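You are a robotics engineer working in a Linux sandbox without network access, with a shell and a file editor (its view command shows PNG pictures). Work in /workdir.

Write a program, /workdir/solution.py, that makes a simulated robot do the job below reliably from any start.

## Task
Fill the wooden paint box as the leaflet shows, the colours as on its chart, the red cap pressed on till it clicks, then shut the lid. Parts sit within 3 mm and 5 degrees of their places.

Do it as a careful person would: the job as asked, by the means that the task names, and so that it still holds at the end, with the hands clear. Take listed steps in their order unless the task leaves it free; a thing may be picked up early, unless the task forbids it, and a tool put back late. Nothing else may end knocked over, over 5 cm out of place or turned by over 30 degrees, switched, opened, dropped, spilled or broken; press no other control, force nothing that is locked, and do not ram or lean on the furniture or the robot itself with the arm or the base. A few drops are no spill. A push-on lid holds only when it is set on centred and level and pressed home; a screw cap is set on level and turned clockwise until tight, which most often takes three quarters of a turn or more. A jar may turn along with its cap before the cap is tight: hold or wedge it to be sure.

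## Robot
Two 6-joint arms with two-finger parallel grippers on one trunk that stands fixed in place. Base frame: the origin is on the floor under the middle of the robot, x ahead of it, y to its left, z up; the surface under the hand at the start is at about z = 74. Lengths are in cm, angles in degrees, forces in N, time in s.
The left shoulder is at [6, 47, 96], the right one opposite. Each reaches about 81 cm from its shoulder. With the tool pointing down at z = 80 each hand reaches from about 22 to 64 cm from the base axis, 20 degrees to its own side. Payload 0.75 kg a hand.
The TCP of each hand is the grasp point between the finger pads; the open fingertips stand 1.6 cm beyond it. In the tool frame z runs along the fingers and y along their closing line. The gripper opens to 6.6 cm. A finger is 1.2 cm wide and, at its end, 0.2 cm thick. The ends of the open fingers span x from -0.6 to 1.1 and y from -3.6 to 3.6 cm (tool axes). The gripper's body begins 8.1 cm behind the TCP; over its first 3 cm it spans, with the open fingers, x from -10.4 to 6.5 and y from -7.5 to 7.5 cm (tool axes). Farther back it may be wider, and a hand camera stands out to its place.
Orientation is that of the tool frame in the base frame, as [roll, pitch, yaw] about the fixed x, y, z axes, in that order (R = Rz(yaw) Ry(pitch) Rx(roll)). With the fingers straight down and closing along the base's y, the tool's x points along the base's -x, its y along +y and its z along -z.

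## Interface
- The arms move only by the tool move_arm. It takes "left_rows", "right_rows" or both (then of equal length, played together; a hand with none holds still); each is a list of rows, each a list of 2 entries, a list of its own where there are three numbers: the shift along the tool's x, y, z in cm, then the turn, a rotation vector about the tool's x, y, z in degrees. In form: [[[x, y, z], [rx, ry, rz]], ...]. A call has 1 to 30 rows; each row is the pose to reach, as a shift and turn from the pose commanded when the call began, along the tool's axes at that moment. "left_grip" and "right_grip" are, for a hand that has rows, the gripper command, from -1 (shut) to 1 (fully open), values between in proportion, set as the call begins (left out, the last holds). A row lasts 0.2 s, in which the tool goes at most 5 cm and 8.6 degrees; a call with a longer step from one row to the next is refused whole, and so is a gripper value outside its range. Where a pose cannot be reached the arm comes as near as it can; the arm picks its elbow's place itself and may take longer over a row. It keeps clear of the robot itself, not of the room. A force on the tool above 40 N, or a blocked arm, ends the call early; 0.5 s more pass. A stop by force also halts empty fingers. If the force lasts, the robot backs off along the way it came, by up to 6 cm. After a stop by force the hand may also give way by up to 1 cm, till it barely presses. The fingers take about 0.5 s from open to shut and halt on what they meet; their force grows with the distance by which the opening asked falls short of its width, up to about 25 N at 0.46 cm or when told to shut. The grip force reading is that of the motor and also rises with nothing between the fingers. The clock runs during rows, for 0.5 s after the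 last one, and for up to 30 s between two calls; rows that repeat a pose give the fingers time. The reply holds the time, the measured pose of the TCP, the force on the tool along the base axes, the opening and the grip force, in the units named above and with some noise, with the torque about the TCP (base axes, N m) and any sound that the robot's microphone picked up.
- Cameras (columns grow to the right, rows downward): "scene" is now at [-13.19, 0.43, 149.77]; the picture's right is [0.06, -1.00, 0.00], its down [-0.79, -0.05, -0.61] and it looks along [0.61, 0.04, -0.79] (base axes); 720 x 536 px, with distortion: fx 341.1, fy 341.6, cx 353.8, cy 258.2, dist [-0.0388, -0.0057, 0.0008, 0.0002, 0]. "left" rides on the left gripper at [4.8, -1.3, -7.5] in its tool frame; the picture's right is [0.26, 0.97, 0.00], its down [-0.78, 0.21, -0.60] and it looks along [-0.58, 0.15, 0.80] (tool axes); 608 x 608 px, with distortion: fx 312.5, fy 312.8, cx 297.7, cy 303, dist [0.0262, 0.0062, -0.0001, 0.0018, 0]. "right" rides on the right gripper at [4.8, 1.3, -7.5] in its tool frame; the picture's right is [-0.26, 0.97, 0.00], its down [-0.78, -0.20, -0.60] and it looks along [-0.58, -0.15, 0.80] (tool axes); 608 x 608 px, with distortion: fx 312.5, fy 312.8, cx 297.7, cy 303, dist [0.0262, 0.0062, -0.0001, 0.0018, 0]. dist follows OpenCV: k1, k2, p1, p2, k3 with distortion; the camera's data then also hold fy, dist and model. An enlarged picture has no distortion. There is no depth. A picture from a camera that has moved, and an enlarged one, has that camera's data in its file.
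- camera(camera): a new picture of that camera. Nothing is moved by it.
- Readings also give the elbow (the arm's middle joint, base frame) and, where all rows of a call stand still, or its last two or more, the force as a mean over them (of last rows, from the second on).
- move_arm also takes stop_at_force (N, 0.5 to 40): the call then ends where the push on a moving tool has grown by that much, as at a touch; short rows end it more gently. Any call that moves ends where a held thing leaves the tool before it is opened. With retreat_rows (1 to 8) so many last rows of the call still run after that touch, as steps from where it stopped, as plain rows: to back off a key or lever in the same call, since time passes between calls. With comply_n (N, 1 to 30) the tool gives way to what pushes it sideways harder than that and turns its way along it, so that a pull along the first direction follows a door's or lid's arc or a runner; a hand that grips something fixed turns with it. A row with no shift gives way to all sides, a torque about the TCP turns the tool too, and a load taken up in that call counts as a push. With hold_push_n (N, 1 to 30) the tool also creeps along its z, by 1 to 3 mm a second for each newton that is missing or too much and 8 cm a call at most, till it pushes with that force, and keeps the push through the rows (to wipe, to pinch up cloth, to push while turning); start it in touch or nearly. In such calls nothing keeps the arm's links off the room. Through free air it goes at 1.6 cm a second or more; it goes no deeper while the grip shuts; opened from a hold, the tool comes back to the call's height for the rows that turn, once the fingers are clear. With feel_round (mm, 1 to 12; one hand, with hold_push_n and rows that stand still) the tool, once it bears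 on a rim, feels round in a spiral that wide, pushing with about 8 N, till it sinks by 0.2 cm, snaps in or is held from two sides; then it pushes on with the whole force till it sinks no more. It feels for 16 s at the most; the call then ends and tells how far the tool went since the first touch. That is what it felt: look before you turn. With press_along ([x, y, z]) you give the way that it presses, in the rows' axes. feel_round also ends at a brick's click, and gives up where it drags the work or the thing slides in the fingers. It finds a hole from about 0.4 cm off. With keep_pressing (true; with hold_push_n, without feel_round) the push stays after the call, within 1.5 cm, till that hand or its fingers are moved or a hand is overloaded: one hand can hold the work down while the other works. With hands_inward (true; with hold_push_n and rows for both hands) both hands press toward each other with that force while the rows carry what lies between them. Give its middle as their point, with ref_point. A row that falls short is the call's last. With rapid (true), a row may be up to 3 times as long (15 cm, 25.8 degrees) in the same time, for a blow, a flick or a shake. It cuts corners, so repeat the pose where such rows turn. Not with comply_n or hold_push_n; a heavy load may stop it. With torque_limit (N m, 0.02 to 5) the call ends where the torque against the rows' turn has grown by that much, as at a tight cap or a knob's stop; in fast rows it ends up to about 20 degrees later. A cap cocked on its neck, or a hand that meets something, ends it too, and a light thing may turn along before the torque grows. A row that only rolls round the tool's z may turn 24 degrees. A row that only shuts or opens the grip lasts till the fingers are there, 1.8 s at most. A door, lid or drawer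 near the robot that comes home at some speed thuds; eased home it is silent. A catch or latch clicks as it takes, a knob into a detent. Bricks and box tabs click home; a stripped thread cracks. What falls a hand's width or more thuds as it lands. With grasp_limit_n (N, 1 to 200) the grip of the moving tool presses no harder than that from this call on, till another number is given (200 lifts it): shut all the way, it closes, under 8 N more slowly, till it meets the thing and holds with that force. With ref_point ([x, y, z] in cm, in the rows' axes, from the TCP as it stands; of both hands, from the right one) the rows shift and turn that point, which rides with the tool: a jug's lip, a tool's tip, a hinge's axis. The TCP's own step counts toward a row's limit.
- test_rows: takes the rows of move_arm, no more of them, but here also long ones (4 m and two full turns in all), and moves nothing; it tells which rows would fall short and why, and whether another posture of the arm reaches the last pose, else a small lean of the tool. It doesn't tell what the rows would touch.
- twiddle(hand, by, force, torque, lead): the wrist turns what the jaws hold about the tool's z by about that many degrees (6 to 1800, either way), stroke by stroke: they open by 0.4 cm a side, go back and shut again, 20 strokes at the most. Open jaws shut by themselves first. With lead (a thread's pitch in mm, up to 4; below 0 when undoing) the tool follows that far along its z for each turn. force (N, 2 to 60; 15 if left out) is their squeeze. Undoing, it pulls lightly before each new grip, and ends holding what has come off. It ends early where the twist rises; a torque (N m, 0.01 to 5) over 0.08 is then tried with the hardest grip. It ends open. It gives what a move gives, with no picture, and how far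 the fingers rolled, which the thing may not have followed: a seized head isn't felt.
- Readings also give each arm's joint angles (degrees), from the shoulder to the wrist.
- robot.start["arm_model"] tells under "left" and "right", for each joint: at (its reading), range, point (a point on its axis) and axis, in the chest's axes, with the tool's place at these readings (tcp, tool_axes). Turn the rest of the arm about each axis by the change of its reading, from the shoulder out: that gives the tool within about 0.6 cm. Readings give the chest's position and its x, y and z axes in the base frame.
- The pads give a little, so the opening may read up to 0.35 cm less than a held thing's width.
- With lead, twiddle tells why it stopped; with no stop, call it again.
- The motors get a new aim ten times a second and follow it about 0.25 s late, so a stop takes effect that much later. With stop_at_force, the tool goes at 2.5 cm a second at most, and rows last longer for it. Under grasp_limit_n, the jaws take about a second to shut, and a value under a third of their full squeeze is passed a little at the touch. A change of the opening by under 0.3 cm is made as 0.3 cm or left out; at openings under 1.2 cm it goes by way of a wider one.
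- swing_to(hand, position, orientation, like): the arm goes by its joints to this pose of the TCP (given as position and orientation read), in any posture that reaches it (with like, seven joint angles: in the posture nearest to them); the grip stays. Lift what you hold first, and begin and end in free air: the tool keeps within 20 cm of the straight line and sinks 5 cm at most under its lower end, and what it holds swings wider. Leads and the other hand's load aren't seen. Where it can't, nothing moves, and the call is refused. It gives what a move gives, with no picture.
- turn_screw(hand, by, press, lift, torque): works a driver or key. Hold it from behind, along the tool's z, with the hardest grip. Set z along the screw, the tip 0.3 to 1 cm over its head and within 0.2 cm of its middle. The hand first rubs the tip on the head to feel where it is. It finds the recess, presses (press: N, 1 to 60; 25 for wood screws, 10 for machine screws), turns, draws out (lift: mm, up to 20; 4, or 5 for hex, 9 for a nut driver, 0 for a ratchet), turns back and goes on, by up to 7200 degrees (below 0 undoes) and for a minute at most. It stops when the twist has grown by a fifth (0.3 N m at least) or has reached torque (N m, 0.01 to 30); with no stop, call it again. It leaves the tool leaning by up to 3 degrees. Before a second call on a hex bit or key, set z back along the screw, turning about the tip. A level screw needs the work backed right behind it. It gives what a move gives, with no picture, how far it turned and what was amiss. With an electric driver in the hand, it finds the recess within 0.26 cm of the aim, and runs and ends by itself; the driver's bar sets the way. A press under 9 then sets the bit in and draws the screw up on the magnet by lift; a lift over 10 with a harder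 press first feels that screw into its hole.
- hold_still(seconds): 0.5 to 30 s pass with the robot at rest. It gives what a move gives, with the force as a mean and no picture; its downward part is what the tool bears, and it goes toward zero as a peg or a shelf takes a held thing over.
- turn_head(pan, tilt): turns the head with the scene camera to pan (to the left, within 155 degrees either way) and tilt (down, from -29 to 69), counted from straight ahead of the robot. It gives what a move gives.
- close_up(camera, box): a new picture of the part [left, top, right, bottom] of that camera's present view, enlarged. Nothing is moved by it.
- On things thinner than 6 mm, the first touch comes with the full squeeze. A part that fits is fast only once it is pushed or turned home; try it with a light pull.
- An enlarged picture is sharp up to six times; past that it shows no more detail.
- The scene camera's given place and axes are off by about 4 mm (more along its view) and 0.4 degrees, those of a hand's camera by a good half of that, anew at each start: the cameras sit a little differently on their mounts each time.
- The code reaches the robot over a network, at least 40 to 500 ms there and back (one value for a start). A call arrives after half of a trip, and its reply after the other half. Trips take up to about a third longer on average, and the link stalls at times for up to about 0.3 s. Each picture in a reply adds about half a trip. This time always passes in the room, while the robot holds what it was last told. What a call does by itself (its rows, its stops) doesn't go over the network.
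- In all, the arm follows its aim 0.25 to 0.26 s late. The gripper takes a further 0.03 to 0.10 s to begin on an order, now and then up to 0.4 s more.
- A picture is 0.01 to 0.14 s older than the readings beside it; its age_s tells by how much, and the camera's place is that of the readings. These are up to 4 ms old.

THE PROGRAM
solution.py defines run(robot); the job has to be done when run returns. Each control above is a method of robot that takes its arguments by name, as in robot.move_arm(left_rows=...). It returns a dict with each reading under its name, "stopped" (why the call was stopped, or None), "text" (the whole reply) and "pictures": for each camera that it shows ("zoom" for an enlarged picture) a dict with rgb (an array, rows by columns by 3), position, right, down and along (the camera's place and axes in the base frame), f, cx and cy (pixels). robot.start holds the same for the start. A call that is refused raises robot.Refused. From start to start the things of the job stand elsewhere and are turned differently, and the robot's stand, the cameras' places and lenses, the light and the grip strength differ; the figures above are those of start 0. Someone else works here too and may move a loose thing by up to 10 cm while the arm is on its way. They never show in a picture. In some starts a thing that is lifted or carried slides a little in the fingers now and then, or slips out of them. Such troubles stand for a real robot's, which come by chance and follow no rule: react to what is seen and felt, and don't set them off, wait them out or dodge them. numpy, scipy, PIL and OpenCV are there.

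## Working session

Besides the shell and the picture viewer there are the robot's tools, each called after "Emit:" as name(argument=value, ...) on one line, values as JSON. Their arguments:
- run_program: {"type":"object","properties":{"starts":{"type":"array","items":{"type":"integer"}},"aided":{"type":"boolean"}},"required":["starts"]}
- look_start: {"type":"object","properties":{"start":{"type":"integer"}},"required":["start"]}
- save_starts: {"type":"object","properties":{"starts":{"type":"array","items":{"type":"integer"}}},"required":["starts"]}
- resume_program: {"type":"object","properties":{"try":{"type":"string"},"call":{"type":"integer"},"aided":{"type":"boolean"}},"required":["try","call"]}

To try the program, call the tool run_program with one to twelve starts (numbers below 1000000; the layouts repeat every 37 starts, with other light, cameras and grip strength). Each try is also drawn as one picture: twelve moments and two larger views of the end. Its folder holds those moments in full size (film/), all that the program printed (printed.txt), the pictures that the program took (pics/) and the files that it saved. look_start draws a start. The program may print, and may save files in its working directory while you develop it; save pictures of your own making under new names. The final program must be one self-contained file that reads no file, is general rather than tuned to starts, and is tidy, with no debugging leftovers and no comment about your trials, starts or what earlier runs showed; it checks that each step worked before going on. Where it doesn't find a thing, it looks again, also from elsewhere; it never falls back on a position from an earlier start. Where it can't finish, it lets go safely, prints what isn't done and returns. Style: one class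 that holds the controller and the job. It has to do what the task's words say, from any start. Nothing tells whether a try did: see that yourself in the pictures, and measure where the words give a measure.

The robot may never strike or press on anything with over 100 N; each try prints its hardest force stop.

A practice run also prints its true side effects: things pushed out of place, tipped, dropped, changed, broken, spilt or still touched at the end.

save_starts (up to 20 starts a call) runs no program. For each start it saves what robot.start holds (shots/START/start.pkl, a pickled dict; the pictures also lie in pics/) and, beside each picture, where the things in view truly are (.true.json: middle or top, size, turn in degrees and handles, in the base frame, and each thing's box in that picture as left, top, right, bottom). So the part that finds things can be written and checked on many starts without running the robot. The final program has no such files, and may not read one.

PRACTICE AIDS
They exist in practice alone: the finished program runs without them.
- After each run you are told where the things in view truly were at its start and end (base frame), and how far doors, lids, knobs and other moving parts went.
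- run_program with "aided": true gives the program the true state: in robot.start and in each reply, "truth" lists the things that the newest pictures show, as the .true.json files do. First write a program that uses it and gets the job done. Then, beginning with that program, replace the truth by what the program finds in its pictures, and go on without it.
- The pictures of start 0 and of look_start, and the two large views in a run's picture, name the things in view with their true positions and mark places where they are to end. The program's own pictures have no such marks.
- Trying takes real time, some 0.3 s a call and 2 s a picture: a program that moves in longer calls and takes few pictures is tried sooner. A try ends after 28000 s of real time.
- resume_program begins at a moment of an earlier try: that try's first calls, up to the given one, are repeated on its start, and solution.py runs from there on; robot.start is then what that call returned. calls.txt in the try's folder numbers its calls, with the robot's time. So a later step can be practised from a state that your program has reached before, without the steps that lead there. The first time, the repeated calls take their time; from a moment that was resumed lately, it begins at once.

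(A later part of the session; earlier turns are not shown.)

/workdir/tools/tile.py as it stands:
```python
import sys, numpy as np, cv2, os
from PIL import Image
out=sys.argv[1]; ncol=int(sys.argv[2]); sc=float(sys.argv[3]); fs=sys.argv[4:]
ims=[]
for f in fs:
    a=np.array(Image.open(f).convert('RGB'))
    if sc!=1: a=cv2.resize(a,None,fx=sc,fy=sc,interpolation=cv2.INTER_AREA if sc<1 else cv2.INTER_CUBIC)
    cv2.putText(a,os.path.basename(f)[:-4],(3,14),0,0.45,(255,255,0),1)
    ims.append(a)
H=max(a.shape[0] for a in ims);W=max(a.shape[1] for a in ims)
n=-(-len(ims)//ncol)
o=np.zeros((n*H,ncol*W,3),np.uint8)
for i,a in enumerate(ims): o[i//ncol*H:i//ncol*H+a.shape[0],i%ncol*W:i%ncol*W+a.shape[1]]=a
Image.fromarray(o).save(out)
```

```bash
cd /workdir && sed -n 431,846p src/60_job.py
```

```text
            self.slide_box(self.best_stroke(self.box_path(goal)))
            self.find_box()
            self.note('got', 'box', show(self.box), show(goal))

    # Finding the parts.

    def assign(self, tiles, names):
        """Notes where these parts lie, as far as the tiles show them."""
        for name in names:
            self.poses.pop(name, None)
        for group in [[name for name in names if name in COLOURS]] + [[name] for name in names if name not in COLOURS]:
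            if not group:
                continue
            taken = [T[:2, 3] for T, _ in self.part_blocks()]
            found = sightings(tiles, PARTS[group[0]], len(group) + 3, taken)
            merits = np.array([[seen.merit - (1.5 * unlike(seen.colour, PAINTS[name]) if name in PAINTS else 0)
                                for seen in found] for name in group])
            for i, j in zip(*linear_sum_assignment(np.maximum(merits, 0.4), maximize=True)):
                if merits[i, j] > 0.45:
                    self.poses[group[i]] = self.grounded(found[j].pose)

    def over_box(self, T):
        return (np.abs(carry(inv(self.box), T[:3, 3])[:2]) < (BOX_LENGTH / 2, BOX_WIDTH / 2)).all()

    def grounded(self, T):
        """A pose as the scene camera sees it, brought up along the line of sight if it lies on the box."""
        sight = self.lenses['scene'].pose[:3, 3] - T[:3, 3]
        lifted = pose(sight * (DECK - 0.3 - T[2, 3]) / sight[2]) @ T
        return lifted if self.over_box(lifted) else T

    def part_model(self, name, T):
        """The edge model of a part that lies at T, without what is sunk in the box."""
        def edges(eye):
            found = PARTS[name].edges(eye)
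            return found[carry(inv(self.box) @ T, found[:, :3])[:, 2] > 0.1]

        return edges if self.over_box(T) else PARTS[name].edges

    def survey(self, names, area=None):
        """Looks for parts with the scene camera, all over the mat if no area is given."""
        self.find_box()
        front, back, right, left = area or (self.room.front - 3, self.room.front + 35, self.room.right - 35, self.room.left + 32)
        xs, ys = np.linspace(front, back, int((back - front) / 25) + 2), np.linspace(right, left, int((left - right) / 27) + 2)
        lid, tiles = box_blocks(self.box)[1], []
        for near, far in zip(xs, xs[1:]):
            for start, end in zip(ys, ys[1:]):
                view = self.look('scene', np.array(list(product((near - 3, far + 3), (start - 3, end + 3), [DECK]))))
                view.hidden = mask_of(view, [carry(lid[0], hull_points(lid[1]))])
                tiles.append((view, (near, far, start, end)))
        self.assign(tiles, names)

    def look_at(self, hand, T, size, margin):
        """A hand camera's picture, enlarged on a block and a margin round it."""
        return self.look(hand, carry(raised(T, -margin / 2), hull_points(np.add(size, (2 * margin, 2 * margin, margin)))))

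    def sight_part(self, hand, name, off):
        """Corrects a loose part's pose from a hand's camera; tells whether it lies about where it should."""
        part, guess = PARTS[name], self.poses[name]
        view = self.look_at(hand, guess, part.size, 0.6 + 2.5 * off)
        found = fit(view, guess, self.part_model(name, guess), leeway(part, off, 1, 8 * off))
        again = fit(view, found.pose, self.part_model(name, found.pose), leeway(part, 0.4 * off, 20 * off, 6 * off))
        found = again if again.met > found.met + 0.04 else found
        self.note('sight', name, view, found, guess)
        if found.met < 0.5 or found.count < 30 or shift_between(guess, found.pose, 0) > 4 * off + 0.3:
            return False
        self.poses[name] = found.pose
        return True

    def note(self, *what):
        pass

    # Choosing how to take hold.

    def strain(self, hand, poses, points, blocks):
        """What speaks against these tool poses: joints near their ends, things near the gripper."""
        cost = 0.0
        for T in poses:
            q = self.angles(hand, T)
            if slack(q) < 2:
                return np.inf
            fingers, body = (carry(T, part) for part in points)
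            wide = min(gap(np.vstack([body, forearm_points(hand, q)]), blocks), body[:, 2].min() - TABLE - 1)
            close = min(gap(fingers, blocks), fingers[:, 2].min() - TABLE)
            if wide < 0.3 or close < -0.15:
                return np.inf
            cost = max(cost, 6 * np.exp(-slack(q) / 8) + 4 * max(0, 1.3 - wide) + 12 * max(0, 0.35 - close))
        return cost

    def hold_costs(self, name, T=None):
        """The cost of each hold (hand, azimuth, lean) on a part that lies at T, or that goes into the box."""
        part, blocks = PARTS[name], self.obstacles(name)
        costs = np.full((2, len(part.azimuths), len(LEANS)), np.inf)
        for (i, hand), (j, azimuth), (k, lean) in product(*map(enumerate, (HANDS, part.azimuths, LEANS))):
            grasp = grasp_of(part, azimuth, lean)
            tool = (self.box @ seat_of(name) if T is None else T) @ grasp
            if tool[2, 2] > -0.68 or abs(tool[2, 1]) > 0.55 or slack(self.angles(hand, raised(tool, 4))) < 0:
                continue
            if T is None:
                costs[i, j, k] = self.best_corner(hand, name, grasp)[0]
            else:
                costs[i, j, k] = self.strain(hand, [tool], gripper_points(width_in(part, grasp) + 0.9), blocks)
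            costs[i, j, k] += (lean / 25) ** 2 / 2 + 6 * (1 + tool[2, 2])
        return costs

    def best_corner(self, hand, name, grasp):
        """The cost of taking a part into its place in this grasp, and the corner that should go first."""
        points = gripper_points(width_in(PARTS[name], grasp) + 0.2)
        blocks = self.obstacles(name, 'deck', 'pot' if name == 'cap' else name)
        drift = self.box[:3, :3].T @ (self.box[:3, 3] - self.home[:3, 3])
        options = []
        for corner in product((1, -1), repeat=2):
            poses = [self.box @ entry(name, corner, *stage) @ grasp for stage in ((-0.3, PARTS[name].bite, 1), (0.05, 0.6, 0.2))]
            options.append((self.strain(hand, poses, points, blocks) + 0.15 * way_of(name, corner) @ drift, corner))
        return min(options)

    def resting_places(self, name, count):
        """Poses on the bare mat, clear of the box, where a part may be put down on its way."""
        part, T, room, places = PARTS[name], self.poses[name], self.room, []
        attitudes = [np.eye(4)] + [pose(R=T)] * int(tilt_of(T) > 60)
        for _ in range(40 * count):
            x, y, yaw = self.random.uniform((room.front + 2, room.right, 0), (room.front + 30, room.left, 360))
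            place = flat(x, y, TABLE, yaw) @ attitudes[len(places) % len(attitudes)]
            points = carry(place, hull_points(part.size))
            if (len(places) < count and gap(points, self.obstacles(name)) > 2.5 and points[:, 0].min() > room.front
                    and room.right + 1.5 < points[:, 1].min() and points[:, 1].max() < room.left - 1.5):
                places.append(raised(place, TABLE - points[:, 2].min()))
        return places

    def plan(self, name):
        """The hand and grasp for a part, and where to put it down first if no grasp takes it into the box."""
        part, T = PARTS[name], self.poses[name]
        step = 360 // len(part.azimuths)

        def link(here, there):
            costs = np.array([np.roll(here, -yaw // step, 1) + there for yaw in range(0, 360, part.period)])
            return costs.min(), np.unravel_index(costs.argmin(), costs.shape)

        start, end = self.hold_costs(name, T), self.hold_costs(name)
        cost, choice, place = *link(start, end), None
        if cost > 16:
            places = self.resting_places(name, 30)
            tables = [self.hold_costs(name, place) for place in places]
            last = [link(table, end)[0] for table in tables]
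            for table, spot, direct in zip(tables, places, last):
                onward = min([direct] + [link(table, other)[0] + 6 + rest for other, rest in zip(tables, last)])
                first, how = link(start, table)
                if first + 6 + onward < cost:
                    cost, choice, place = first + 6 + onward, how, spot
        if cost == np.inf:
            raise RuntimeError(f'no hold was found for the {name}')
        turned, hand, azimuth, lean = choice
        self.poses[name] = T @ flat(0, 0, 0, turned * part.period)
        return Record(hand=HANDS[hand], grasp=grasp_of(part, part.azimuths[azimuth], LEANS[lean]), place=place, cost=cost)

    # Taking a part and putting it in.

    def approach(self, name):
        """Brings a hand over a part and measures the part from there; gives the plan that fits it."""
        for _ in range(3):
            plan = self.plan(name)
            self.note('plan', name, plan)
            hand, points = plan.hand, gripper_points(width_in(PARTS[name], plan.grasp) + 0.9)
            self.park(HANDS[hand == 'left'])
            self.travel(hand, raised(self.poses[name] @ plan.grasp, 4), TABLE + 4, opening=FULL_OPENING)
            if not self.sight_part(hand, name, 0.5):
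                raise RuntimeError(f'the {name} is not where it was')
            fingers = carry(self.poses[name] @ plan.grasp, points[0])
            for other, T in list(self.poses.items()):
                if other != name and gap(fingers, [(T, PARTS[other].size)]) < 0.9:
                    self.sight_part(hand, other, 0.4)
            if self.strain(hand, [self.poses[name] @ plan.grasp], points, self.obstacles(name)) < 8:
                break
        return plan

    def take(self, name, hand, grasp):
        """Picks a part up from close above it."""
        part, arm, blocks = PARTS[name], self.arms[hand], self.obstacles(name)
        width = width_in(part, grasp)
        opening = max(width + np.array([0.9, 1.2, 1.6]), key=lambda opening: min(
            (opening - width) / 2, gap(carry(self.poses[name] @ grasp, gripper_points(opening)[0]), blocks)))
        self.move(hand, raised(self.poses[name] @ grasp, 1.6), opening=opening)
        if not self.sight_part(hand, name, 0.15):
            raise RuntimeError(f'the {name} has moved')
        goal = self.poses[name] @ grasp
        self.settle(hand, raised(goal, 1.0), 0.2, 2)
        self.move(hand, goal, 0.5)
        if self.settle(hand, goal, 0.15, 3) > 0.4:
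            raise RuntimeError(f'the fingers did not get round the {name}')
        held = inv(self.tool(hand)) @ self.poses[name]
        self.note('grip', name, inv(goal) @ self.tool(hand))
        if not 0.6 * width < self.grip(hand, 0, grasp_limit_n=part.force) < width + 0.3:
            self.grip(hand, opening)
            raise RuntimeError(f'the {name} was not gripped')
        if part.period != 30:
            held = about(TIP, turn(np.degrees(np.cross(held[:3, :3] @ grasp[:3, 1], Y)))) @ held
        arm.load, arm.grasp = name, inv(pose(-carry(held, part.pinch * Z)[1] * Y) @ held)
        if self.move(hand, drawn_in(hand, raised(self.tool(hand), 3)), 1.0):
            raise RuntimeError(f'the {name} was lost')

    def sight_load(self, hand, view):
        """Measures how the held part sits in the fingers."""
        arm, part = self.arms[hand], PARTS[self.arms[hand].load]
        guess = view.tool @ inv(arm.grasp)
        found = fit(view, guess, part.edges, leeway(part, 0.08, 2, 1))
        if found.met < 0.7:
            slid = fit(view, guess, part.edges, leeway(part, 0.3, 8, 4))
            found = slid if slid.met > found.met + 0.08 else found
        self.note('load', arm.load, view, found, guess)
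        if found.met < 0.4:
            raise RuntimeError(f'the {arm.load} does not sit in the fingers as it should')
        arm.grasp = inv(found.pose) @ view.tool

    def sight_pocket(self, hand):
        """Measures the held part and the box round its place in one picture."""
        arm = self.arms[hand]
        size = PARTS[arm.load].size
        view = self.look_at(hand, self.box @ seat_of(arm.load), size, 3.5)
        self.sight_load(hand, view)
        view.hidden = np.maximum(view.hidden, mask_of(view, [carry(view.tool @ inv(arm.grasp), hull_points(size))]))
        if not self.sight_box(hand, view):
            raise RuntimeError('the box is not where it was')

    def let_go(self, hand, play):
        """Opens the fingers a little, with no push left on them, and lifts the hand off."""
        arm = self.arms[hand]
        name, self.poses[arm.load] = arm.load, self.tool(hand) @ inv(arm.grasp)
        arm.trim[:] = 0
        self.move(hand, self.tool(hand))
        self.grip(hand, width_in(PARTS[name], arm.grasp) + 2 * play)
        arm.load = None
        self.move(hand, raised(self.tool(hand), 1.2), 0.4)
        self.move(hand, drawn_in(hand, raised(self.tool(hand), 2.5)), opening=FULL_OPENING)

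    def set_down(self, hand, place):
        """Puts the held part down on the mat."""
        arm = self.arms[hand]
        self.travel(hand, raised(place @ arm.grasp, 2), TABLE + 4)
        self.sight_load(hand, self.look_at(hand, self.tool(hand) @ inv(arm.grasp), PARTS[arm.load].size, 1))
        self.move(hand, raised(place @ arm.grasp, -0.4), 0.4)
        self.let_go(hand, 0.5)

    def insert(self, hand):
        """Puts the held part into its place: one corner goes in and is pushed to its stop, the rest follows."""
        arm, name = self.arms[hand], self.arms[hand].load
        corner = self.best_corner(hand, name, arm.grasp)[1]
        stages = entry_stages(PARTS[name])

        def tool(*stage):
            return self.box @ entry(name, corner, *stage) @ arm.grasp

        self.travel(hand, tool(-0.3, -1.6), TABLE + 4)
        for _ in range(3):
            self.sight_pocket(hand)
            self.settle(hand, tool(-0.3, -0.3), 0.15, 3)
            way = self.box[:3, :3] @ way_of(name, corner)
            self.play(hand, [tool(*stage[:3]) for stage in stages], [side * way - down * Z for *_, side, down in stages])
            self.note('stage', name, hand, 'seat', corner)
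            self.look(hand) if name in ('cap', 'vial', 'brush', 'pad') else None
            off = inv(self.box @ seat_of(name)) @ self.tool(hand) @ inv(arm.grasp)
            if off[2, 3] < (0.5 if name == 'cap' else 0.4):
                self.box = self.box @ pose(off[:3, 3] * (1, 1, 0))
                if name == 'cap':
                    self.press(hand, self.tool(hand))
                return self.let_go(hand, 0.25)
            arm.trim[:] = 0
            self.move(hand, raised(self.tool(hand), 1.5), 0.6)
        raise RuntimeError(f'the {name} does not go into its place')

    def press(self, hand, T):
        """Presses down ever harder from a pose; tells whether something clicked."""
        for forces in ((3, 6, 9, 12, 15), (17, 19, 21, 23), (25, 27, 29, 31)):
            stopped = self.play(hand, [T] * len(forces), [-force * Z for force in forces])
            self.note('press', 'cap', show(inv(T) @ self.tool(hand)), self.state['text'][-200:].replace(chr(10), ' '), self.state[hand + '_contact_force'])
            if stopped or 'click' in self.state['text']:
                break
        return 'click' in self.state['text']

    def sits(self, view, name):
        """Whether a picture shows a part in its place."""
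        seat = self.box @ seat_of(name)
        found = fit(view, seat, self.part_model(name, seat), leeway(PARTS[name], 0.1 + PARTS[name].play, 3, 1.5))
        self.note('seated', name, view, found, seat)
        return found.met > 0.5 and misfit(name, inv(seat) @ found.pose) < 0.22

    def seated(self, hand, name):
        """Looks with a hand's camera whether a part sits in its place."""
        if norm(self.poses[name][:3, 3] - (self.box @ seat_of(name))[:3, 3]) > 1.0:
            return False
        view = self.look_at(hand, self.box @ seat_of(name), PARTS[name].size, 3.5)
        view.hidden = np.maximum(view.hidden, mask_of(view, [carry(self.poses[name], hull_points(PARTS[name].size))]))
        if not self.sight_box(hand, view):
            raise RuntimeError('the box is not where it was')
        view.hidden = mask_of(view, finger_shapes(view.tool, self.opening(hand)))
        return self.sits(view, name) and (name != 'cap' or self.clicked)

    def free_hands(self):
        """Lifts the hands clear, and puts back whatever they still hold."""
        for hand, arm in self.arms.items():
            if arm.load and self.opening(hand) < 0.4:
                self.poses[arm.load], arm.load = self.tool(hand) @ inv(arm.grasp), None
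            if self.tool(hand)[2, 3] < DECK + 5:
                arm.trim[:] = 0
                self.move(hand, drawn_in(hand, raised(self.tool(hand), 3)), 1.0)
            if arm.load:
                self.set_down(hand, self.poses[arm.load])

    def locate(self, name):
        """Looks for a part again, first round where it was."""
        if name in self.poses:
            x, y = self.poses[name][:2, 3]
            self.survey([name], (x - 12, x + 12, y - 13, y + 13))
        if name not in self.poses:
            self.survey([name])
        if name not in self.poses:
            raise RuntimeError(f'the {name} is not to be seen')

    def advance(self, name):
        """Takes a part one step on: into the box, or to a spot on the way. Tells whether it is in."""
        plan = self.approach(name)
        if self.seated(plan.hand, name):
            return True
        self.take(name, plan.hand, plan.grasp)
        if plan.place is not None:
            self.set_down(plan.hand, plan.place)
            return False
        self.insert(plan.hand)
        if self.seated(plan.hand, name):
            return True
        if not self.sight_part(plan.hand, name, 0.4):
            raise RuntimeError(f'the {name} does not sit in its place')
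        return False

    def put_in(self, name):
        """Takes a part to its place in the box, and starts anew from wherever it is after a setback."""
        known = name in self.poses
        for _ in range(ATTEMPTS):
            try:
                if not known:
                    self.free_hands()
                    self.locate(name)
                known = True
                if self.advance(name):
                    self.placed.append(name)
                    del self.poses[name]
                    return
            except RuntimeError as setback:
                print(f'Trying again: {setback}.')
                self.note('ERR', name, setback)
                known = False
        raise RuntimeError(f'the {name} could not be put in')

    # Shutting the lid.

    def lid_stroke(self, box, angle):
        """The hand, and its poses in the box's frame, that best take the lid down by its tab."""
        fingers, body = gripper_points(TAB_WIDTH)
        points = np.vstack([fingers[fingers[:, 2] < 0], body])
        best = Record(ease=0, hand=None)
        for hand, azimuth, first, last in product(HANDS, (270, 90), range(15, 80, 5), range(20, 50, 5)):
            def hold(a):
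                return tab_hold(a, azimuth, np.interp(a, (0, 60, LID_OPEN), (last, (first + last) / 2, first)))

            ease = np.inf
            for a in np.linspace(angle, 0, 7):
                T = box @ hold(a)
                q = self.angles(hand, T)
                ease = min(ease, slack(q))
                if ease <= best.ease:
                    break
                near = np.vstack([carry(T, points), forearm_points(hand, q)])
                ease = min(ease, 25 * gap(near, [plinth()] + box_blocks(box, a)))
            if ease > best.ease:
                best = Record(ease=ease, hand=hand, holds=[hold(a) for a in np.r_[np.arange(angle, 9, -3), 8, 6, 4, 3, 2, 1, 0]])
        return best

    def lower_lid(self):
        """Pinches the lid's tab lightly, so that it can turn between the fingers, and eases the lid home."""
        stroke = self.lid_stroke(self.box, self.lid)
        if stroke.hand is None:
            raise RuntimeError('the lid is out of reach')
        hand, poses = stroke.hand, [self.box @ hold for hold in stroke.holds]
        self.travel(hand, poses[0] @ pose(-3 * Z), opening=FULL_OPENING)
        self.settle(hand, poses[0] @ pose(-1.5 * Z), 0.2)
        self.move(hand, poses[0], 0.5)
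        self.settle(hand, poses[0])
        self.note('tab', hand, stroke.ease, self.grip(hand, 0, grasp_limit_n=8))
        self.look(hand)
        if abs(self.opening(hand) - TAB_WIDTH) < 0.4:
            for first in range(0, len(poses), 10):
                stopped = self.play(hand, poses[first:first + 10])
                self.note('lid', hand, show(inv(poses[first:first + 10][-1]) @ self.tool(hand)), self.opening(hand))
                if stopped or abs(self.opening(hand) - TAB_WIDTH) > 0.4:
                    break
            else:
                self.play(hand, poses[-1:] * 3, [-push * Z for push in (1, 2, 3)])
                self.note('lid', hand, show(inv(poses[-1]) @ self.tool(hand)), self.opening(hand))
                self.move(hand, self.tool(hand))
        self.look(hand)
        self.grip(hand, TAB_WIDTH + 2)
        self.move(hand, self.tool(hand) @ pose(-3 * Z), 1.0)
        self.look(hand)
        self.lid = 0

    # The job.

    def prepare(self):
        """Learns the room and the arms, finds the parts and brings the box within reach."""
        self.find_box()
        self.survey_room()
        self.note('room', 'box', show(self.box), vars(self.room))
        for hand in HANDS:
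            self.calibrate(hand)
        self.survey(ORDER)
        self.note('survey', 'missing', [name for name in ORDER if name not in self.poses])
        self.fetch_box(self.best_place())
        self.home = self.box
```

```bash
cd /workdir && cat exp/common.py exp/e14.py tools/d.py tools/off.py tools/build.sh tools/blob.sh
```

```text
import pickle, time, base64, zlib
np.set_printoptions(precision=2,suppress=True,linewidth=200)
def show(T): return f"{T[:3,3]} {np.round(rotvec(T),1)}"
class J(PaintBoxJob):
    n=0
    def truth(s,name):
        t=[t for t in s.state.get('truth',[]) if name in t['name']]
        return t[0] if t else None
    def t(s): return s.state['clock']
    def dump(s,f):
        pickle.dump({k:v for k,v in vars(s).items() if k not in('robot','state','lenses','log')},open(f,'wb'))
    def say(s,*a):
        open('log.txt','a').write(f"{s.t():6.1f} #{s.n} "+' '.join(str(x) for x in a)+'\n')
    def call(s,control,**a):
        r=PaintBoxJob.call(s,control,**a); s.n+=1
        if r.get('stopped'): s.say('STOP',control,r['stopped'])
        for l in r['text'].split(chr(10)):
            if any(w in l for w in ('sound','click','thud')): s.say('SOUND',l)
        return r
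    def note(s,kind,name,*a):
        if kind in('sight','load','box','seated'):
            view,f,guess=a; d=inv(guess)@f.pose
            s.say(kind,name,show(d),'met %.2f n %d'%(f.met,f.count))
            pickle.dump((kind,name,{k:v for k,v in vars(view).items() if k not in('image','hidden')},guess,f.pose,s.box,list(s.placed),{h:s.opening(h) for h in HANDS}),open('notes.pkl','ab'))
            im=view.image.clip(0,255).astype(np.uint8)[...,::-1].copy()
            if hasattr(f,'edges'):
                for p,h in zip(pixels(view,carry(f.pose,f.edges[:,:3])),f.hit): cv2.circle(im,tuple(int(x) for x in np.rint(p*8)),10,(0,255,0) if h else (0,0,255),-1,cv2.LINE_AA,3)
            cv2.imwrite(f'n{s.n:04d}_{kind}_{name}.jpg',im)
        elif kind=='stage':
            hand,what,corner=a; T=inv(s.box)@s.tool(hand)@inv(s.arms[hand].grasp); d=inv(seat_of(name))@T
            low=np.r_[corner or (0,0),0]*PARTS[name].size/2
            s.say(what,name,corner,'corner',carry(d,low)-low-[0,0,.8],'rot',np.round(rotvec(d),1),'F',s.state[hand+'_contact_force'],'w',s.opening(hand))
        elif kind=='plan':
            p=a[0]; g=p.grasp; s.say('PLAN',name,p.hand,'az %.0f lean %.0f'%(np.degrees(np.arctan2(g[1,1],g[0,1]))+90,-np.degrees(np.arcsin(g[2,0]))),'cost %.1f'%p.cost,'stage',None if p.place is None else p.place[:2,3])
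        elif kind=='grip': s.say(kind,name,show(a[0]))
        else: s.say(kind,name,*a)
def resumed(robot,blob):
    st=dict(robot.start); pics={}
    for c in ('scene','left','right'): r=robot.camera(camera=c); pics[c]=r['pictures'][c]
    st.update(r); st['pictures']=pics
    class R:
        start=st
        def __getattr__(s,k): return getattr(robot,k)
    j=J(R()); vars(j).update(pickle.loads(zlib.decompress(base64.b64decode(blob))))
    return j
ATTEMPTS=3
def run(robot):
    j=J(robot); j.prepare(); j.dump(f'state_{j.n}_ready.pkl')
    for name in ORDER[12:]:
        try: j.put_in(name)
        except RuntimeError as e:
            print(e); j.say('FAILED',e); j.free_hands()
        j.dump(f'state_{j.n}_{name}.pkl')
    j.find_box(); j.lower_lid()
    for h in HANDS: j.park(h)
    j.look('scene',np.vstack([carry(T,hull_points(s)) for T,s in box_blocks(j.box,30)]))
import sys; sys.path[:0]=['/workdir','/workdir/tools']
from u import load, save, json, pickle, Image
from lib import *
import time, glob, os
def V(f): return view_of(load(f))
def draw(view,res,im=None,sc=1):
    if im is None: im=cv2.resize(view.image,None,fx=sc,fy=sc,interpolation=cv2.INTER_CUBIC).clip(0,255).astype(np.uint8)
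    if hasattr(res,'edges'):
        uv=pixels(view,carry(res.pose,res.edges[:,:3]))
        for p,h in zip(uv,res.hit): cv2.circle(im,tuple(int(a) for a in np.rint(((p+.5)*sc-.5)*8)),8,(0,255,0) if h else (255,0,0),-1,cv2.LINE_AA,3)
    return im
def sheet(ims,n,f='view/a.png',sc=1):
    if sc!=1: ims=[cv2.resize(a,None,fx=sc,fy=sc,interpolation=cv2.INTER_AREA) for a in ims]
    H=max(a.shape[0] for a in ims);W=max(a.shape[1] for a in ims); n=min(n,len(ims))
    o=np.zeros((-(-len(ims)//n)*H,n*W,3),np.uint8)
    for i,a in enumerate(ims): o[i//n*H:i//n*H+a.shape[0],i%n*W:i%n*W+a.shape[1]]=np.clip(a,0,255)
    save(f,o)
def show(T): return f"{T[:3,3]} rot {rotvec(T)}"
def HV(run,n,hand,st,opening=6.6):
    v=V(glob.glob(f'runs/{run}/pics/{n:03d}_*.png')[0][:-4]); arm=st['arms'][hand]
    v.angles=backward(hand,v.pose@inv(arm.camera)); v.tool=true_pose(hand,arm.errors,v.angles); v.pose=v.tool@arm.mount@arm.camera
    v.hidden=mask_of(v,finger_shapes(v.tool,opening)); return v
from d import *
def offline(f,s=8):
    class R: start=pickle.load(open(f'shots/{s}/start.pkl','rb'))
    j=PaintBoxJob(R()); vars(j).update(pickle.load(open(f,'rb'))); j.home=j.home if j.home is not None else j.box
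    return j
#!/bin/bash
# build.sh [experiment file]: joins the parts into solution.py
cd /workdir; cat src/*.py > lib.py; cp lib.py solution.py
if [ -n "$1" ]; then cat "$@" >> solution.py; fi
python3 -c "import ast;ast.parse(open('solution.py').read())"
#!/bin/bash
# blob.sh state.pkl -> exp/blob.py
python3 -c "
import sys,zlib,base64
print('BLOB='+repr(base64.b64encode(zlib.compress(open('$1','rb').read())).decode()))" > /workdir/exp/blob.py
```

```bash
cd /workdir && for s in 33 12 36; do echo "=== $s"; grep -v -e ' slide ' runs/022_start$s/log.txt | awk '/PLAN pot/{f=1} f' | cut -c1-210 | grep -n -i -e cap -e press -e SOUND -e lid -e tab -e STOP -e ERR -e FAILED | head -70; done
```

```text
=== 33
12: 305.9 #157 ERR pad the pad is not where it was
33: 402.9 #206 PLAN cap right az 120 lean -7 cost 0.8 stage None
34: 409.5 #208 sight cap [-0.15  0.2   0.54] [2.1 1.  0. ] met 0.98 n 268
35: 411.7 #210 sight cap [-0.01 -0.01 -0.06] [ 0.2  0.2 -0. ] met 0.98 n 269
36: 414.8 #212 grip cap [-0.02 -0.06 -0.04] [0.1 0.1 0. ]
37: 427.6 #217 load cap [0.01 0.01 0.05] [ 0.  -0.3 -0. ] met 0.78 n 166
39: 435.0 #220 seat cap (-1, 1) corner [-0.01  0.05 -0.53] rot [-0.   0.3 -0.1] F [-3.8, -5.1, 2.1] w 3.23
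40: 437.3 #222 press cap [-0.01 -0.02  0.11] [ 0.5 -0.4  0.4] , -30.0] chest position: [-0.01, 0.0, 95.99] chest axes: [[1.0, 0.0, 0.0002], [0.0, 1.0, -0.0001], [-0.0002, 0.0001, 1.0]] head pan, tilt: [-6.7, 54.1]
41: 438.9 #223 press cap [-0.04 -0.04  0.15] [ 0.8 -0.5  0.6] z of: [310.0, -30.0] chest position: [-0.02, 0.0, 95.99] chest axes: [[1.0, 0.0, 0.0003], [0.0, 1.0, -0.0001], [-0.0003, 0.0001, 1.0]] head pan, tilt: 
42: 440.6 #224 press cap [-0.23 -0.01  0.41] [ 1.  -1.1  1.1] z of: [310.0, -30.0] chest position: [-0.02, 0.0, 95.99] chest axes: [[1.0, 0.0, 0.0002], [0.0, 1.0, -0.0002], [-0.0002, 0.0002, 1.0]] head pan, tilt: 
44: 447.5 #229 seated cap [ 0.01 -0.    0.2 ] [-0.3 -0.3 -0. ] met 0.79 n 217
45: 447.5 #230 sight cap [-0.08  0.12  0.42] [ 1.9 -0.5  0. ] met 0.79 n 217
46: 447.5 #230 PLAN cap right az 120 lean -7 cost 1.4 stage None
47: 461.6 #233 sight cap [ 0.01  0.04 -0.01] [ 0.2 -0.2 -0. ] met 0.71 n 195
49: 461.6 #234 seated cap [-0.03 -0.01  0.25] [ 0.5 -0.8  0. ] met 0.75 n 207
50: 464.6 #236 sight cap [ 0.03 -0.03 -0.01] [-0.1 -0.   0. ] met 0.72 n 197
51: 467.8 #238 grip cap [0.1  0.03 0.03] [-0.1 -0.   0.2]
52: 482.8 #243 load cap [-0.04  0.11 -0.01] [0.3 0.1 0. ] met 0.75 n 160
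54: 491.3 #247 seat cap (-1, 1) corner [-0.16  0.11 -0.62] rot [0.2 0.4 0.2] F [8.3, 7.9, 5.0] w 3.24
55: 493.6 #249 press cap [-0.    0.01  0.02] [ 0.3 -0.3  0.3] ol's z of: [310.0, -30.0] chest position: [-0.02, -0.01, 95.99] chest axes: [[1.0, 0.0, 0.0002], [0.0, 1.0, 0.0], [-0.0002, 0.0, 1.0]] head pan, tilt: 
56: 495.4 #250 press cap [-0.05  0.02  0.08] [ 0.5 -0.7  0.6] z of: [310.0, -30.0] chest position: [-0.03, 0.0, 95.99] chest axes: [[1.0, 0.0, 0.0003], [0.0, 1.0, -0.0001], [-0.0003, 0.0001, 1.0]] head pan, tilt: 
57: 497.0 #251 press cap [-0.45  0.09  0.84] [ 0.4 -1.6  0.8] z of: [310.0, -30.0] chest position: [-0.02, 0.0, 95.99] chest axes: [[1.0, 0.0, 0.0003], [0.0, 1.0, -0.0002], [-0.0003, 0.0002, 1.0]] head pan, tilt: 
59: 502.8 #256 seated cap [0.06 0.02 0.2 ] [-0.1  0.2 -0. ] met 0.82 n 225
60: 502.8 #257 sight cap [0.13 0.31 0.98] [ 1.7  0.2 -0. ] met 0.83 n 186
61: 502.8 #257 PLAN cap right az 120 lean -7 cost 1.3 stage None
62: 516.6 #260 sight cap [0.01 0.03 0.06] [ 0.2 -0.   0. ] met 0.72 n 199
64: 516.6 #261 seated cap [0.02 0.01 0.27] [ 0.3 -0.2  0. ] met 0.74 n 203
65: 519.5 #263 sight cap [ 0.01 -0.01 -0.05] [-0.2 -0.  -0. ] met 0.69 n 191
66: 525.9 #268 grip cap [ 0.12  0.11 -0.15] [-0.2  0.4 -0.2]
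67: 540.8 #273 load cap [-0.03  0.08 -0.06] [ 0.7  0.7 -0. ] met 0.77 n 165
69: 549.4 #277 seat cap (-1, 1) corner [-0.18  0.1   0.05] rot [-0.   0.4 -0.1] F [2.7, 2.1, 7.7] w 3.21
70: 551.3 #280 load cap [-0.01  0.01  0.  ] [ 1.   0.6 -0. ] met 0.72 n 154
72: 558.1 #282 seat cap (-1, 1) corner [ 0.06 -0.04 -0.56] rot [-0.1  0.  -0. ] F [-7.0, -8.8, 1.3] w 3.21
73: 560.4 #284 press cap [-0.02  0.06  0.11] [0.3 0.1 0.2] of: [320.0, -30.0] chest position: [-0.02, -0.01, 95.99] chest axes: [[1.0, 0.0, 0.0002], [0.0, 1.0, -0.0001], [-0.0002, 0.0001, 1.0]] head pan, tilt: [-6
74: 562.0 #285 press cap [-0.06  0.08  0.13] [ 0.6 -0.2  0.7] z of: [320.0, -30.0] chest position: [-0.02, 0.0, 95.99] chest axes: [[1.0, 0.0, 0.0002], [0.0, 1.0, -0.0001], [-0.0002, 0.0001, 1.0]] head pan, tilt: 
75: 563.6 #286 press cap [-0.06  0.08  0.15] [ 0.9 -0.6  0.9] z of: [320.0, -30.0] chest position: [-0.02, 0.0, 95.99] chest axes: [[1.0, 0.0, 0.0002], [0.0, 1.0, -0.0001], [-0.0002, 0.0001, 1.0]] head pan, tilt: 
77: 569.5 #291 seated cap [ 0.04 -0.02  0.28] [-7.1  1.5  0. ] met 0.70 n 191
78: 569.5 #292 sight cap [0.05 0.04 0.16] [ 1.2 -0.1 -0. ] met 0.82 n 224
79: 569.5 #292 FAILED the cap could not be put in
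88: 603.8 #308 ERR vial the box is not where it was
96: 649.6 #333 ERR vial the box is not where it was
106: 707.4 #365 ERR vial the box is not where it was
107: 707.4 #365 FAILED the vial could not be put in
108: 709.8 #366 ERR brush no hold was found for the brush
109: 715.6 #369 ERR brush no hold was found for the brush
110: 715.6 #371 ERR brush no hold was found for the brush
111: 715.6 #371 FAILED the brush could not be put in
112: 748.0 #382 tab left 5.298113347939179 3.19
113: 751.8 #384 STOP move_arm stopped in row 8 (left hand): the held thing left the tool; the commanded pose is now the measured one
114: 751.8 #384 lid left [ 0.69 -0.78  2.65] [ 0.9  3.5 -0.1] 0.0
=== 12
3: 150.8 #73 ERR pot the pot is not where it was
6: 166.2 #78 ERR pot the pot is not where it was
9: 181.7 #83 ERR pot the pot is not where it was
10: 181.7 #83 FAILED the pot could not be put in
29: 266.7 #124 PLAN cap right az 150 lean -0 cost 0.6 stage None
30: 272.9 #126 sight cap [-0.01  0.03  0.42] [ 2.3 -1.2 -0. ] met 0.85 n 233
31: 274.8 #128 sight cap [ 0.01 -0.03 -0.01] [ 0.5 -0.5 -0. ] met 0.73 n 201
32: 278.3 #131 grip cap [-0.05 -0.09 -0.09] [ 0.2  0.1 -0.3]
33: 288.2 #135 load cap [ 0.04 -0.01  0.03] [-0.6 -0.3 -0. ] met 0.72 n 153
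35: 295.1 #138 seat cap (-1, 1) corner [ 0.36  0.02 -1.13] rot [-0.  -0.6 -0.3] F [0.3, 0.5, -0.1] w 3.23
36: 297.1 #140 press cap [ 0.02 -0.15  0.13] [ 0.9 -0.1  0.6]  right joints allow a turn about the tool's z of: [320.0, -30.0] chest position: [-0.02, 0.02, 96.0] chest axes: [[1.0, 0.0, 0.0001], [0.0, 1.0, 0.0], 
37: 298.6 #141 press cap [ 0.12 -0.08  0.32] [ 1.3 -0.1  1.1] joints allow a turn about the tool's z of: [320.0, -30.0] chest position: [-0.02, 0.03, 96.0] chest axes: [[1.0, 0.0, 0.0001], [0.0, 1.0, -0.0001], [-0
38: 300.1 #142 press cap [ 0.07 -0.04  0.53] [ 1.5 -0.4  1.3] joints allow a turn about the tool's z of: [320.0, -30.0] chest position: [-0.02, 0.03, 96.0] chest axes: [[1.0, 0.0, 0.0001], [0.0, 1.0, -0.0001], [-0
40: 305.4 #147 seated cap [ 0.36  0.03 -0.38] [-8.1 -8.6 -0. ] met 0.62 n 171
41: 305.4 #148 sight cap [0.24 0.   0.42] [ -8.5 -19.5   0.1] met 0.95 n 260
42: 305.4 #148 PLAN cap right az 150 lean -22 cost 2.0 stage None
43: 309.1 #150 sight cap [ 0.01 -0.02  0.01] [-0.2 -0.4  0. ] met 0.93 n 255
45: 309.1 #151 seated cap [ 0.37  0.04 -0.38] [-6.9 -8.8  0. ] met 0.66 n 182
46: 311.6 #153 sight cap [-0.    0.05  0.  ] [0.4 0.2 0. ] met 0.92 n 231
47: 315.2 #156 grip cap [ 0.01  0.01 -0.02] [ 0.1 -0.1  0. ]
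48: 319.9 #160 load cap [-0.07  0.06 -0.03] [-0.7 -0.7 -0. ] met 0.94 n 188
50: 327.7 #164 seat cap (1, -1) corner [-0.03 -0.55 -1.03] rot [-1.  -0.3 -0.4] F [-4.8, -3.3, 5.9] w 3.21
51: 329.7 #166 press cap [-0.06  0.07  0.11] [ 0.7 -1.3  2.9]  right joints allow a turn about the tool's z of: [290.0, -50.0] chest position: [-0.02, 0.02, 96.0] chest axes: [[1.0, 0.0, 0.0001], [0.0, 1.0, 0.0], 
52: 331.4 #167 press cap [-0.09  0.1   0.12] [ 1. -2.  5.] joints allow a turn about the tool's z of: [290.0, -50.0] chest position: [-0.01, 0.03, 96.0] chest axes: [[1.0, 0.0, 0.0001], [0.0, 1.0, -0.0001], [-0.00
53: 332.9 #168 press cap [-0.18  0.13  0.17] [ 1.6 -2.9  6. ] joints allow a turn about the tool's z of: [290.0, -50.0] chest position: [-0.03, 0.03, 96.0] chest axes: [[1.0, 0.0, 0.0002], [0.0, 1.0, -0.0002], [-0
55: 338.4 #173 seated cap [-0.08 -0.36 -0.4 ] [-2.  1.  0.] met 0.58 n 158
56: 338.4 #174 sight cap [-0.05  0.02  0.17] [-13.9 -11.    0. ] met 0.96 n 233
57: 338.4 #174 PLAN cap right az 150 lean -15 cost 1.7 stage None
58: 343.6 #176 sight cap [-0.06  0.01  0.  ] [ 0.3  0.  -0. ] met 0.95 n 253
60: 343.6 #177 seated cap [-0.05 -0.46 -0.42] [-16.7  -5.3  -0. ] met 0.96 n 262
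61: 345.6 #179 sight cap [-0.01  0.06 -0.03] [-0. -0. -0.] met 0.96 n 232
62: 351.9 #185 grip cap [ 0.02 -0.1   0.04] [ 0.1 -0.  -0. ]
63: 358.4 #189 load cap [-0.02 -0.06 -0.11] [-2.6  1.9  0. ] met 0.56 n 124
65: 364.4 #191 seat cap (-1, 1) corner [ 0.01  0.61 -0.91] rot [-0.2  0.  -1. ] F [2.2, -2.5, 6.1] w 3.23
66: 366.4 #193 press cap [-0.28 -0.05  0.31] [ 1.2 -1.5  2.4] joints allow a turn about the tool's z of: [300.0, -40.0] chest position: [-0.02, 0.03, 96.0] chest axes: [[1.0, 0.0, 0.0001], [0.0, 1.0, -0.0001], [-0
67: 367.9 #194 press cap [-0.34 -0.05  0.34] [ 1.9 -2.4  3.7] joints allow a turn about the tool's z of: [300.0, -40.0] chest position: [-0.02, 0.03, 96.0] chest axes: [[1.0, 0.0, 0.0002], [0.0, 1.0, -0.0001], [-0
68: 369.4 #195 press cap [-0.53 -0.03  0.42] [ 2.8 -3.6  5.6] joints allow a turn about the tool's z of: [300.0, -40.0] chest position: [-0.02, 0.03, 96.0] chest axes: [[1.0, 0.0, 0.0001], [0.0, 1.0, -0.0001], [-0
70: 374.5 #200 seated cap [ 0.22  0.17 -0.46] [  7.6 -10.4  -0. ] met 0.62 n 169
71: 374.5 #201 sight cap [-0.09 -0.12  0.38] [  3.8 -11.1  -0. ] met 0.42 n 104
72: 374.5 #201 ERR cap the cap does not sit in its place
73: 374.5 #201 FAILED the cap could not be put in
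92: 473.4 #250 tab left 12.577062110003755 3.19
93: 476.5 #252 lid left [0.02 0.1  0.06] [-0.2 -0.   0.1] 3.19
94: 479.2 #253 lid left [0.11 0.03 0.23] [-0.3 -0.   0.1] 3.19
95: 482.0 #254 lid left [-0.2   0.02 -0.03] [-0.2 -0.5 -0. ] 3.19
96: 484.7 #255 lid left [-0.02 -0.   -0.06] [-0.  -0.3 -0.2] 3.19
97: 485.8 #256 lid left [-0.04 -0.02 -0.12] [-0.  -0.4 -0.2] 3.19
98: 487.1 #257 SOUND heard: thud
99: 487.1 #257 lid left [0.15 0.03 0.04] [-0.2  0.  -0.1] 3.19
=== 36
28: 212.7 #119 PLAN cap right az 60 lean -0 cost 0.2 stage None
29: 218.8 #121 sight cap [0.1  0.14 0.54] [ 0.1 -0.1 -0. ] met 1.00 n 275
30: 219.8 #123 sight cap [-0.03 -0.03 -0.02] [0.1 0.  0. ] met 1.00 n 275
31: 222.1 #125 grip cap [ 0.03 -0.01 -0.03] [-0.2  0.2 -0.1]
32: 230.9 #129 load cap [ 0.06  0.07 -0.02] [ 0.3 -0.2 -0. ] met 0.75 n 160
34: 237.3 #132 seat cap (-1, -1) corner [-0.14  0.03 -0.66] rot [-0.   0.4 -0.1] F [0.9, 2.7, 12.1] w 3.25
35: 239.2 #134 press cap [ 0.02 -0.    0.01] [ 0.1  0.  -0.1] oints allow a turn about the tool's z of: [270.0, -70.0] chest position: [-0.02, 0.03, 96.01] chest axes: [[1.0, 0.0, 0.0003], [0.0, 1.0, -0.0001], [-0
36: 240.6 #135 press cap [0.02 0.03 0.04] [-0.  -0.  -0.1] oints allow a turn about the tool's z of: [270.0, -70.0] chest position: [-0.02, 0.03, 96.01] chest axes: [[1.0, 0.0, 0.0003], [0.0, 1.0, -0.0002], [-0.00
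37: 242.0 #136 press cap [-0.01  0.12  0.45] [-0.2 -0.1 -0.1] oints allow a turn about the tool's z of: [270.0, -70.0] chest position: [-0.02, 0.04, 96.01] chest axes: [[1.0, 0.0, 0.0002], [0.0, 1.0, -0.0002], [-0
39: 246.5 #141 seated cap [ 0.07 -0.03  0.21] [-4.7  4.6  0. ] met 0.73 n 201
40: 246.5 #142 sight cap [0.13 0.05 0.56] [ 0.2 -0.2 -0. ] met 0.68 n 186
41: 246.5 #142 PLAN cap right az 60 lean -0 cost 0.2 stage None
42: 250.4 #144 sight cap [-0.    0.03  0.05] [ 0.2 -0.3 -0. ] met 0.79 n 216
44: 250.4 #145 seated cap [ 0.06 -0.01  0.26] [-6.3  1.6  0. ] met 0.79 n 216
45: 252.7 #147 sight cap [ 0.03  0.   -0.03] [ 0.1 -0.  -0. ] met 0.75 n 207
46: 255.8 #150 grip cap [ 0.11  0.03 -0.01] [-0.   0.   0.2]
47: 261.0 #154 load cap [-0.   -0.04 -0.06] [ 0.2  0.1 -0. ] met 0.80 n 168
49: 266.9 #156 seat cap (-1, -1) corner [-0.13  0.02 -0.61] rot [-0.3  0.3 -0.2] F [-3.9, -1.4, 10.5] w 3.22
50: 268.7 #158 press cap [ 0.02 -0.    0.02] [ 0.1  0.  -0.1] oints allow a turn about the tool's z of: [270.0, -70.0] chest position: [-0.02, 0.03, 96.01] chest axes: [[1.0, 0.0, 0.0002], [0.0, 1.0, -0.0001], [-0
51: 270.1 #159 press cap [0.01 0.03 0.07] [ 0. -0. -0.] oints allow a turn about the tool's z of: [270.0, -70.0] chest position: [-0.02, 0.03, 96.01] chest axes: [[1.0, 0.0, 0.0003], [0.0, 1.0, -0.0001], [-0.0003,
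52: 271.4 #160 press cap [0.   0.1  0.48] [-0.2 -0.1 -0.1] oints allow a turn about the tool's z of: [270.0, -70.0] chest position: [-0.02, 0.04, 96.01] chest axes: [[1.0, 0.0, 0.0002], [0.0, 1.0, -0.0002], [-0.00
54: 276.0 #165 seated cap [ 0.05 -0.02  0.19] [-4.7  4.7 -0. ] met 0.73 n 201
55: 276.0 #166 sight cap [0.13 0.02 0.58] [-3.9  3.8  0. ] met 0.70 n 193
56: 276.0 #166 PLAN cap right az 60 lean -0 cost 0.2 stage None
57: 287.5 #169 sight cap [0.08 0.06 0.01] [-4.5 -1.4  0. ] met 0.70 n 193
59: 287.5 #170 seated cap [-0.02 -0.01  0.25] [ 0.2 -0.3 -0. ] met 0.73 n 201
60: 289.6 #172 sight cap [ 0.02  0.   -0.04] [-1.  -0.6 -0. ] met 0.71 n 196
61: 292.6 #175 grip cap [-0.08 -0.01  0.02] [ 0.2 -0.3 -0. ]
62: 304.9 #180 load cap [-0.03 -0.03 -0.05] [ 0.9  2.2 -0. ] met 0.73 n 152
64: 312.0 #184 seat cap (-1, -1) corner [-0.12 -0.01 -0.61] rot [-0.2  0.3 -0. ] F [-0.2, 0.1, 12.0] w 3.22
65: 313.7 #186 press cap [0.01 0.   0.01] [ 0. -0. -0.] oints allow a turn about the tool's z of: [270.0, -70.0] chest position: [-0.02, 0.03, 96.01] chest axes: [[1.0, 0.0, 0.0002], [0.0, 1.0, -0.0001], [-0.0002,
66: 315.3 #187 press cap [ 0.01 -0.    0.15] [ 0.1  0.  -0. ] oints allow a turn about the tool's z of: [270.0, -70.0] chest position: [-0.02, 0.03, 96.01] chest axes: [[1.0, 0.0, 0.0003], [0.0, 1.0, -0.0001], [-0
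67: 316.9 #188 press cap [-0.01  0.02  0.57] [ 0.1 -0.1  0.1] oints allow a turn about the tool's z of: [270.0, -70.0] chest position: [-0.01, 0.04, 96.01] chest axes: [[1.0, 0.0, 0.0002], [0.0, 1.0, -0.0002], [-0
69: 321.8 #193 seated cap [-0.03  0.05  0.22] [-5.   3.8  0. ] met 0.79 n 218
70: 321.8 #194 sight cap [0.09 0.1  0.69] [-4.4  3.4  0. ] met 0.70 n 192
71: 321.8 #194 FAILED the cap could not be put in
78: 343.1 #206 ERR vial the box is not where it was
86: 376.1 #227 ERR vial the box is not where it was
94: 410.5 #250 ERR vial the box is not where it was
95: 410.5 #250 FAILED the vial could not be put in
106: 475.6 #287 tab right 25.247029232527403 3.17
107: 478.3 #289 lid right [-0.19  0.04  0.12] [-0.4 -0.1 -0. ] 3.2
108: 480.9 #290 lid right [-0.1   0.06  0.19] [-0.3  0.1  0. ] 3.2
109: 483.5 #291 lid right [-0.35  0.05  0.07] [-0.4  0.2  0.4] 3.2
110: 486.1 #292 lid right [-0.08  0.03  0.08] [-0.2  0.2  0.2] 3.2
111: 487.1 #293 lid right [-0.14  0.03  0.02] [ 0.   0.2 -0.2] 3.2
112: 488.3 #294 lid right [0.22 0.02 0.11] [0.  1.  1.2] 3.2
```

```bash
cd /workdir && ls runs/022_start36 | grep -v '^n0' ; ls runs/022_start36 | grep -e cap -e vial; cat runs/022_start36/printed.txt | head -20; python3 tools/tile.py view/a.png 3 0.6 runs/022_start36/n0121_sight_cap.jpg runs/022_start36/n0129_load_cap.jpg runs/022_start36/n0141_seated_cap.jpg runs/022_start36/n0142_sight_cap.jpg runs/022_start36/n0144_sight_cap.jpg runs/022_start36/n0154_load_cap.jpg; ls runs/022_start36/pics | sed -n 100,140p | tr '\n' ' '
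```

```text
calls.txt
film
film.png
log.txt
notes.pkl
pics
printed.txt
solution.py
state_119_dish.pkl
state_194_cap.pkl
state_258_vial.pkl
state_281_brush.pkl
state_62_ready.pkl
state_80_pot.pkl
state_98_pad.pkl
n0121_sight_cap.jpg
n0123_sight_cap.jpg
n0129_load_cap.jpg
n0141_seated_cap.jpg
n0142_sight_cap.jpg
n0144_sight_cap.jpg
n0145_seated_cap.jpg
n0147_sight_cap.jpg
n0154_load_cap.jpg
n0165_seated_cap.jpg
n0166_sight_cap.jpg
n0169_sight_cap.jpg
n0170_seated_cap.jpg
n0172_sight_cap.jpg
n0180_load_cap.jpg
n0193_seated_cap.jpg
n0194_sight_cap.jpg
n0197_sight_vial.jpg
n0199_sight_vial.jpg
n0206_load_vial.jpg
n0209_load_vial.jpg
n0219_sight_vial.jpg
n0221_sight_vial.jpg
n0227_load_vial.jpg
n0230_load_vial.jpg
n0240_sight_vial.jpg
n0242_sight_vial.jpg
n0250_load_vial.jpg
n0253_load_vial.jpg
state_194_cap.pkl
state_258_vial.pkl
the cap could not be put in
Trying again: the box is not where it was.
Trying again: the box is not where it was.
Trying again: the box is not where it was.
the vial could not be put in
167_zoom.png 168_zoom.json 168_zoom.png 171_zoom.json 171_zoom.png 172_zoom.json 172_zoom.png 174_zoom.json 174_zoom.png 181_zoom.json 181_zoom.png 185_right.json 185_right.png 193_zoom.json 193_zoom.png 194_zoom.json 194_zoom.png 198_zoom.json 198_zoom.png 199_zoom.json 199_zoom.png 201_zoom.json 201_zoom.png 210_zoom.json 210_zoom.png 215_right.json 215_right.png 224_zoom.json 224_zoom.png 225_zoom.json 225_zoom.png 228_zoom.json 228_zoom.png 230_zoom.json 230_zoom.png 238_zoom.json 238_zoom.png 241_zoom.json 241_zoom.png 249_zoom.json 249_zoom.png 
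```

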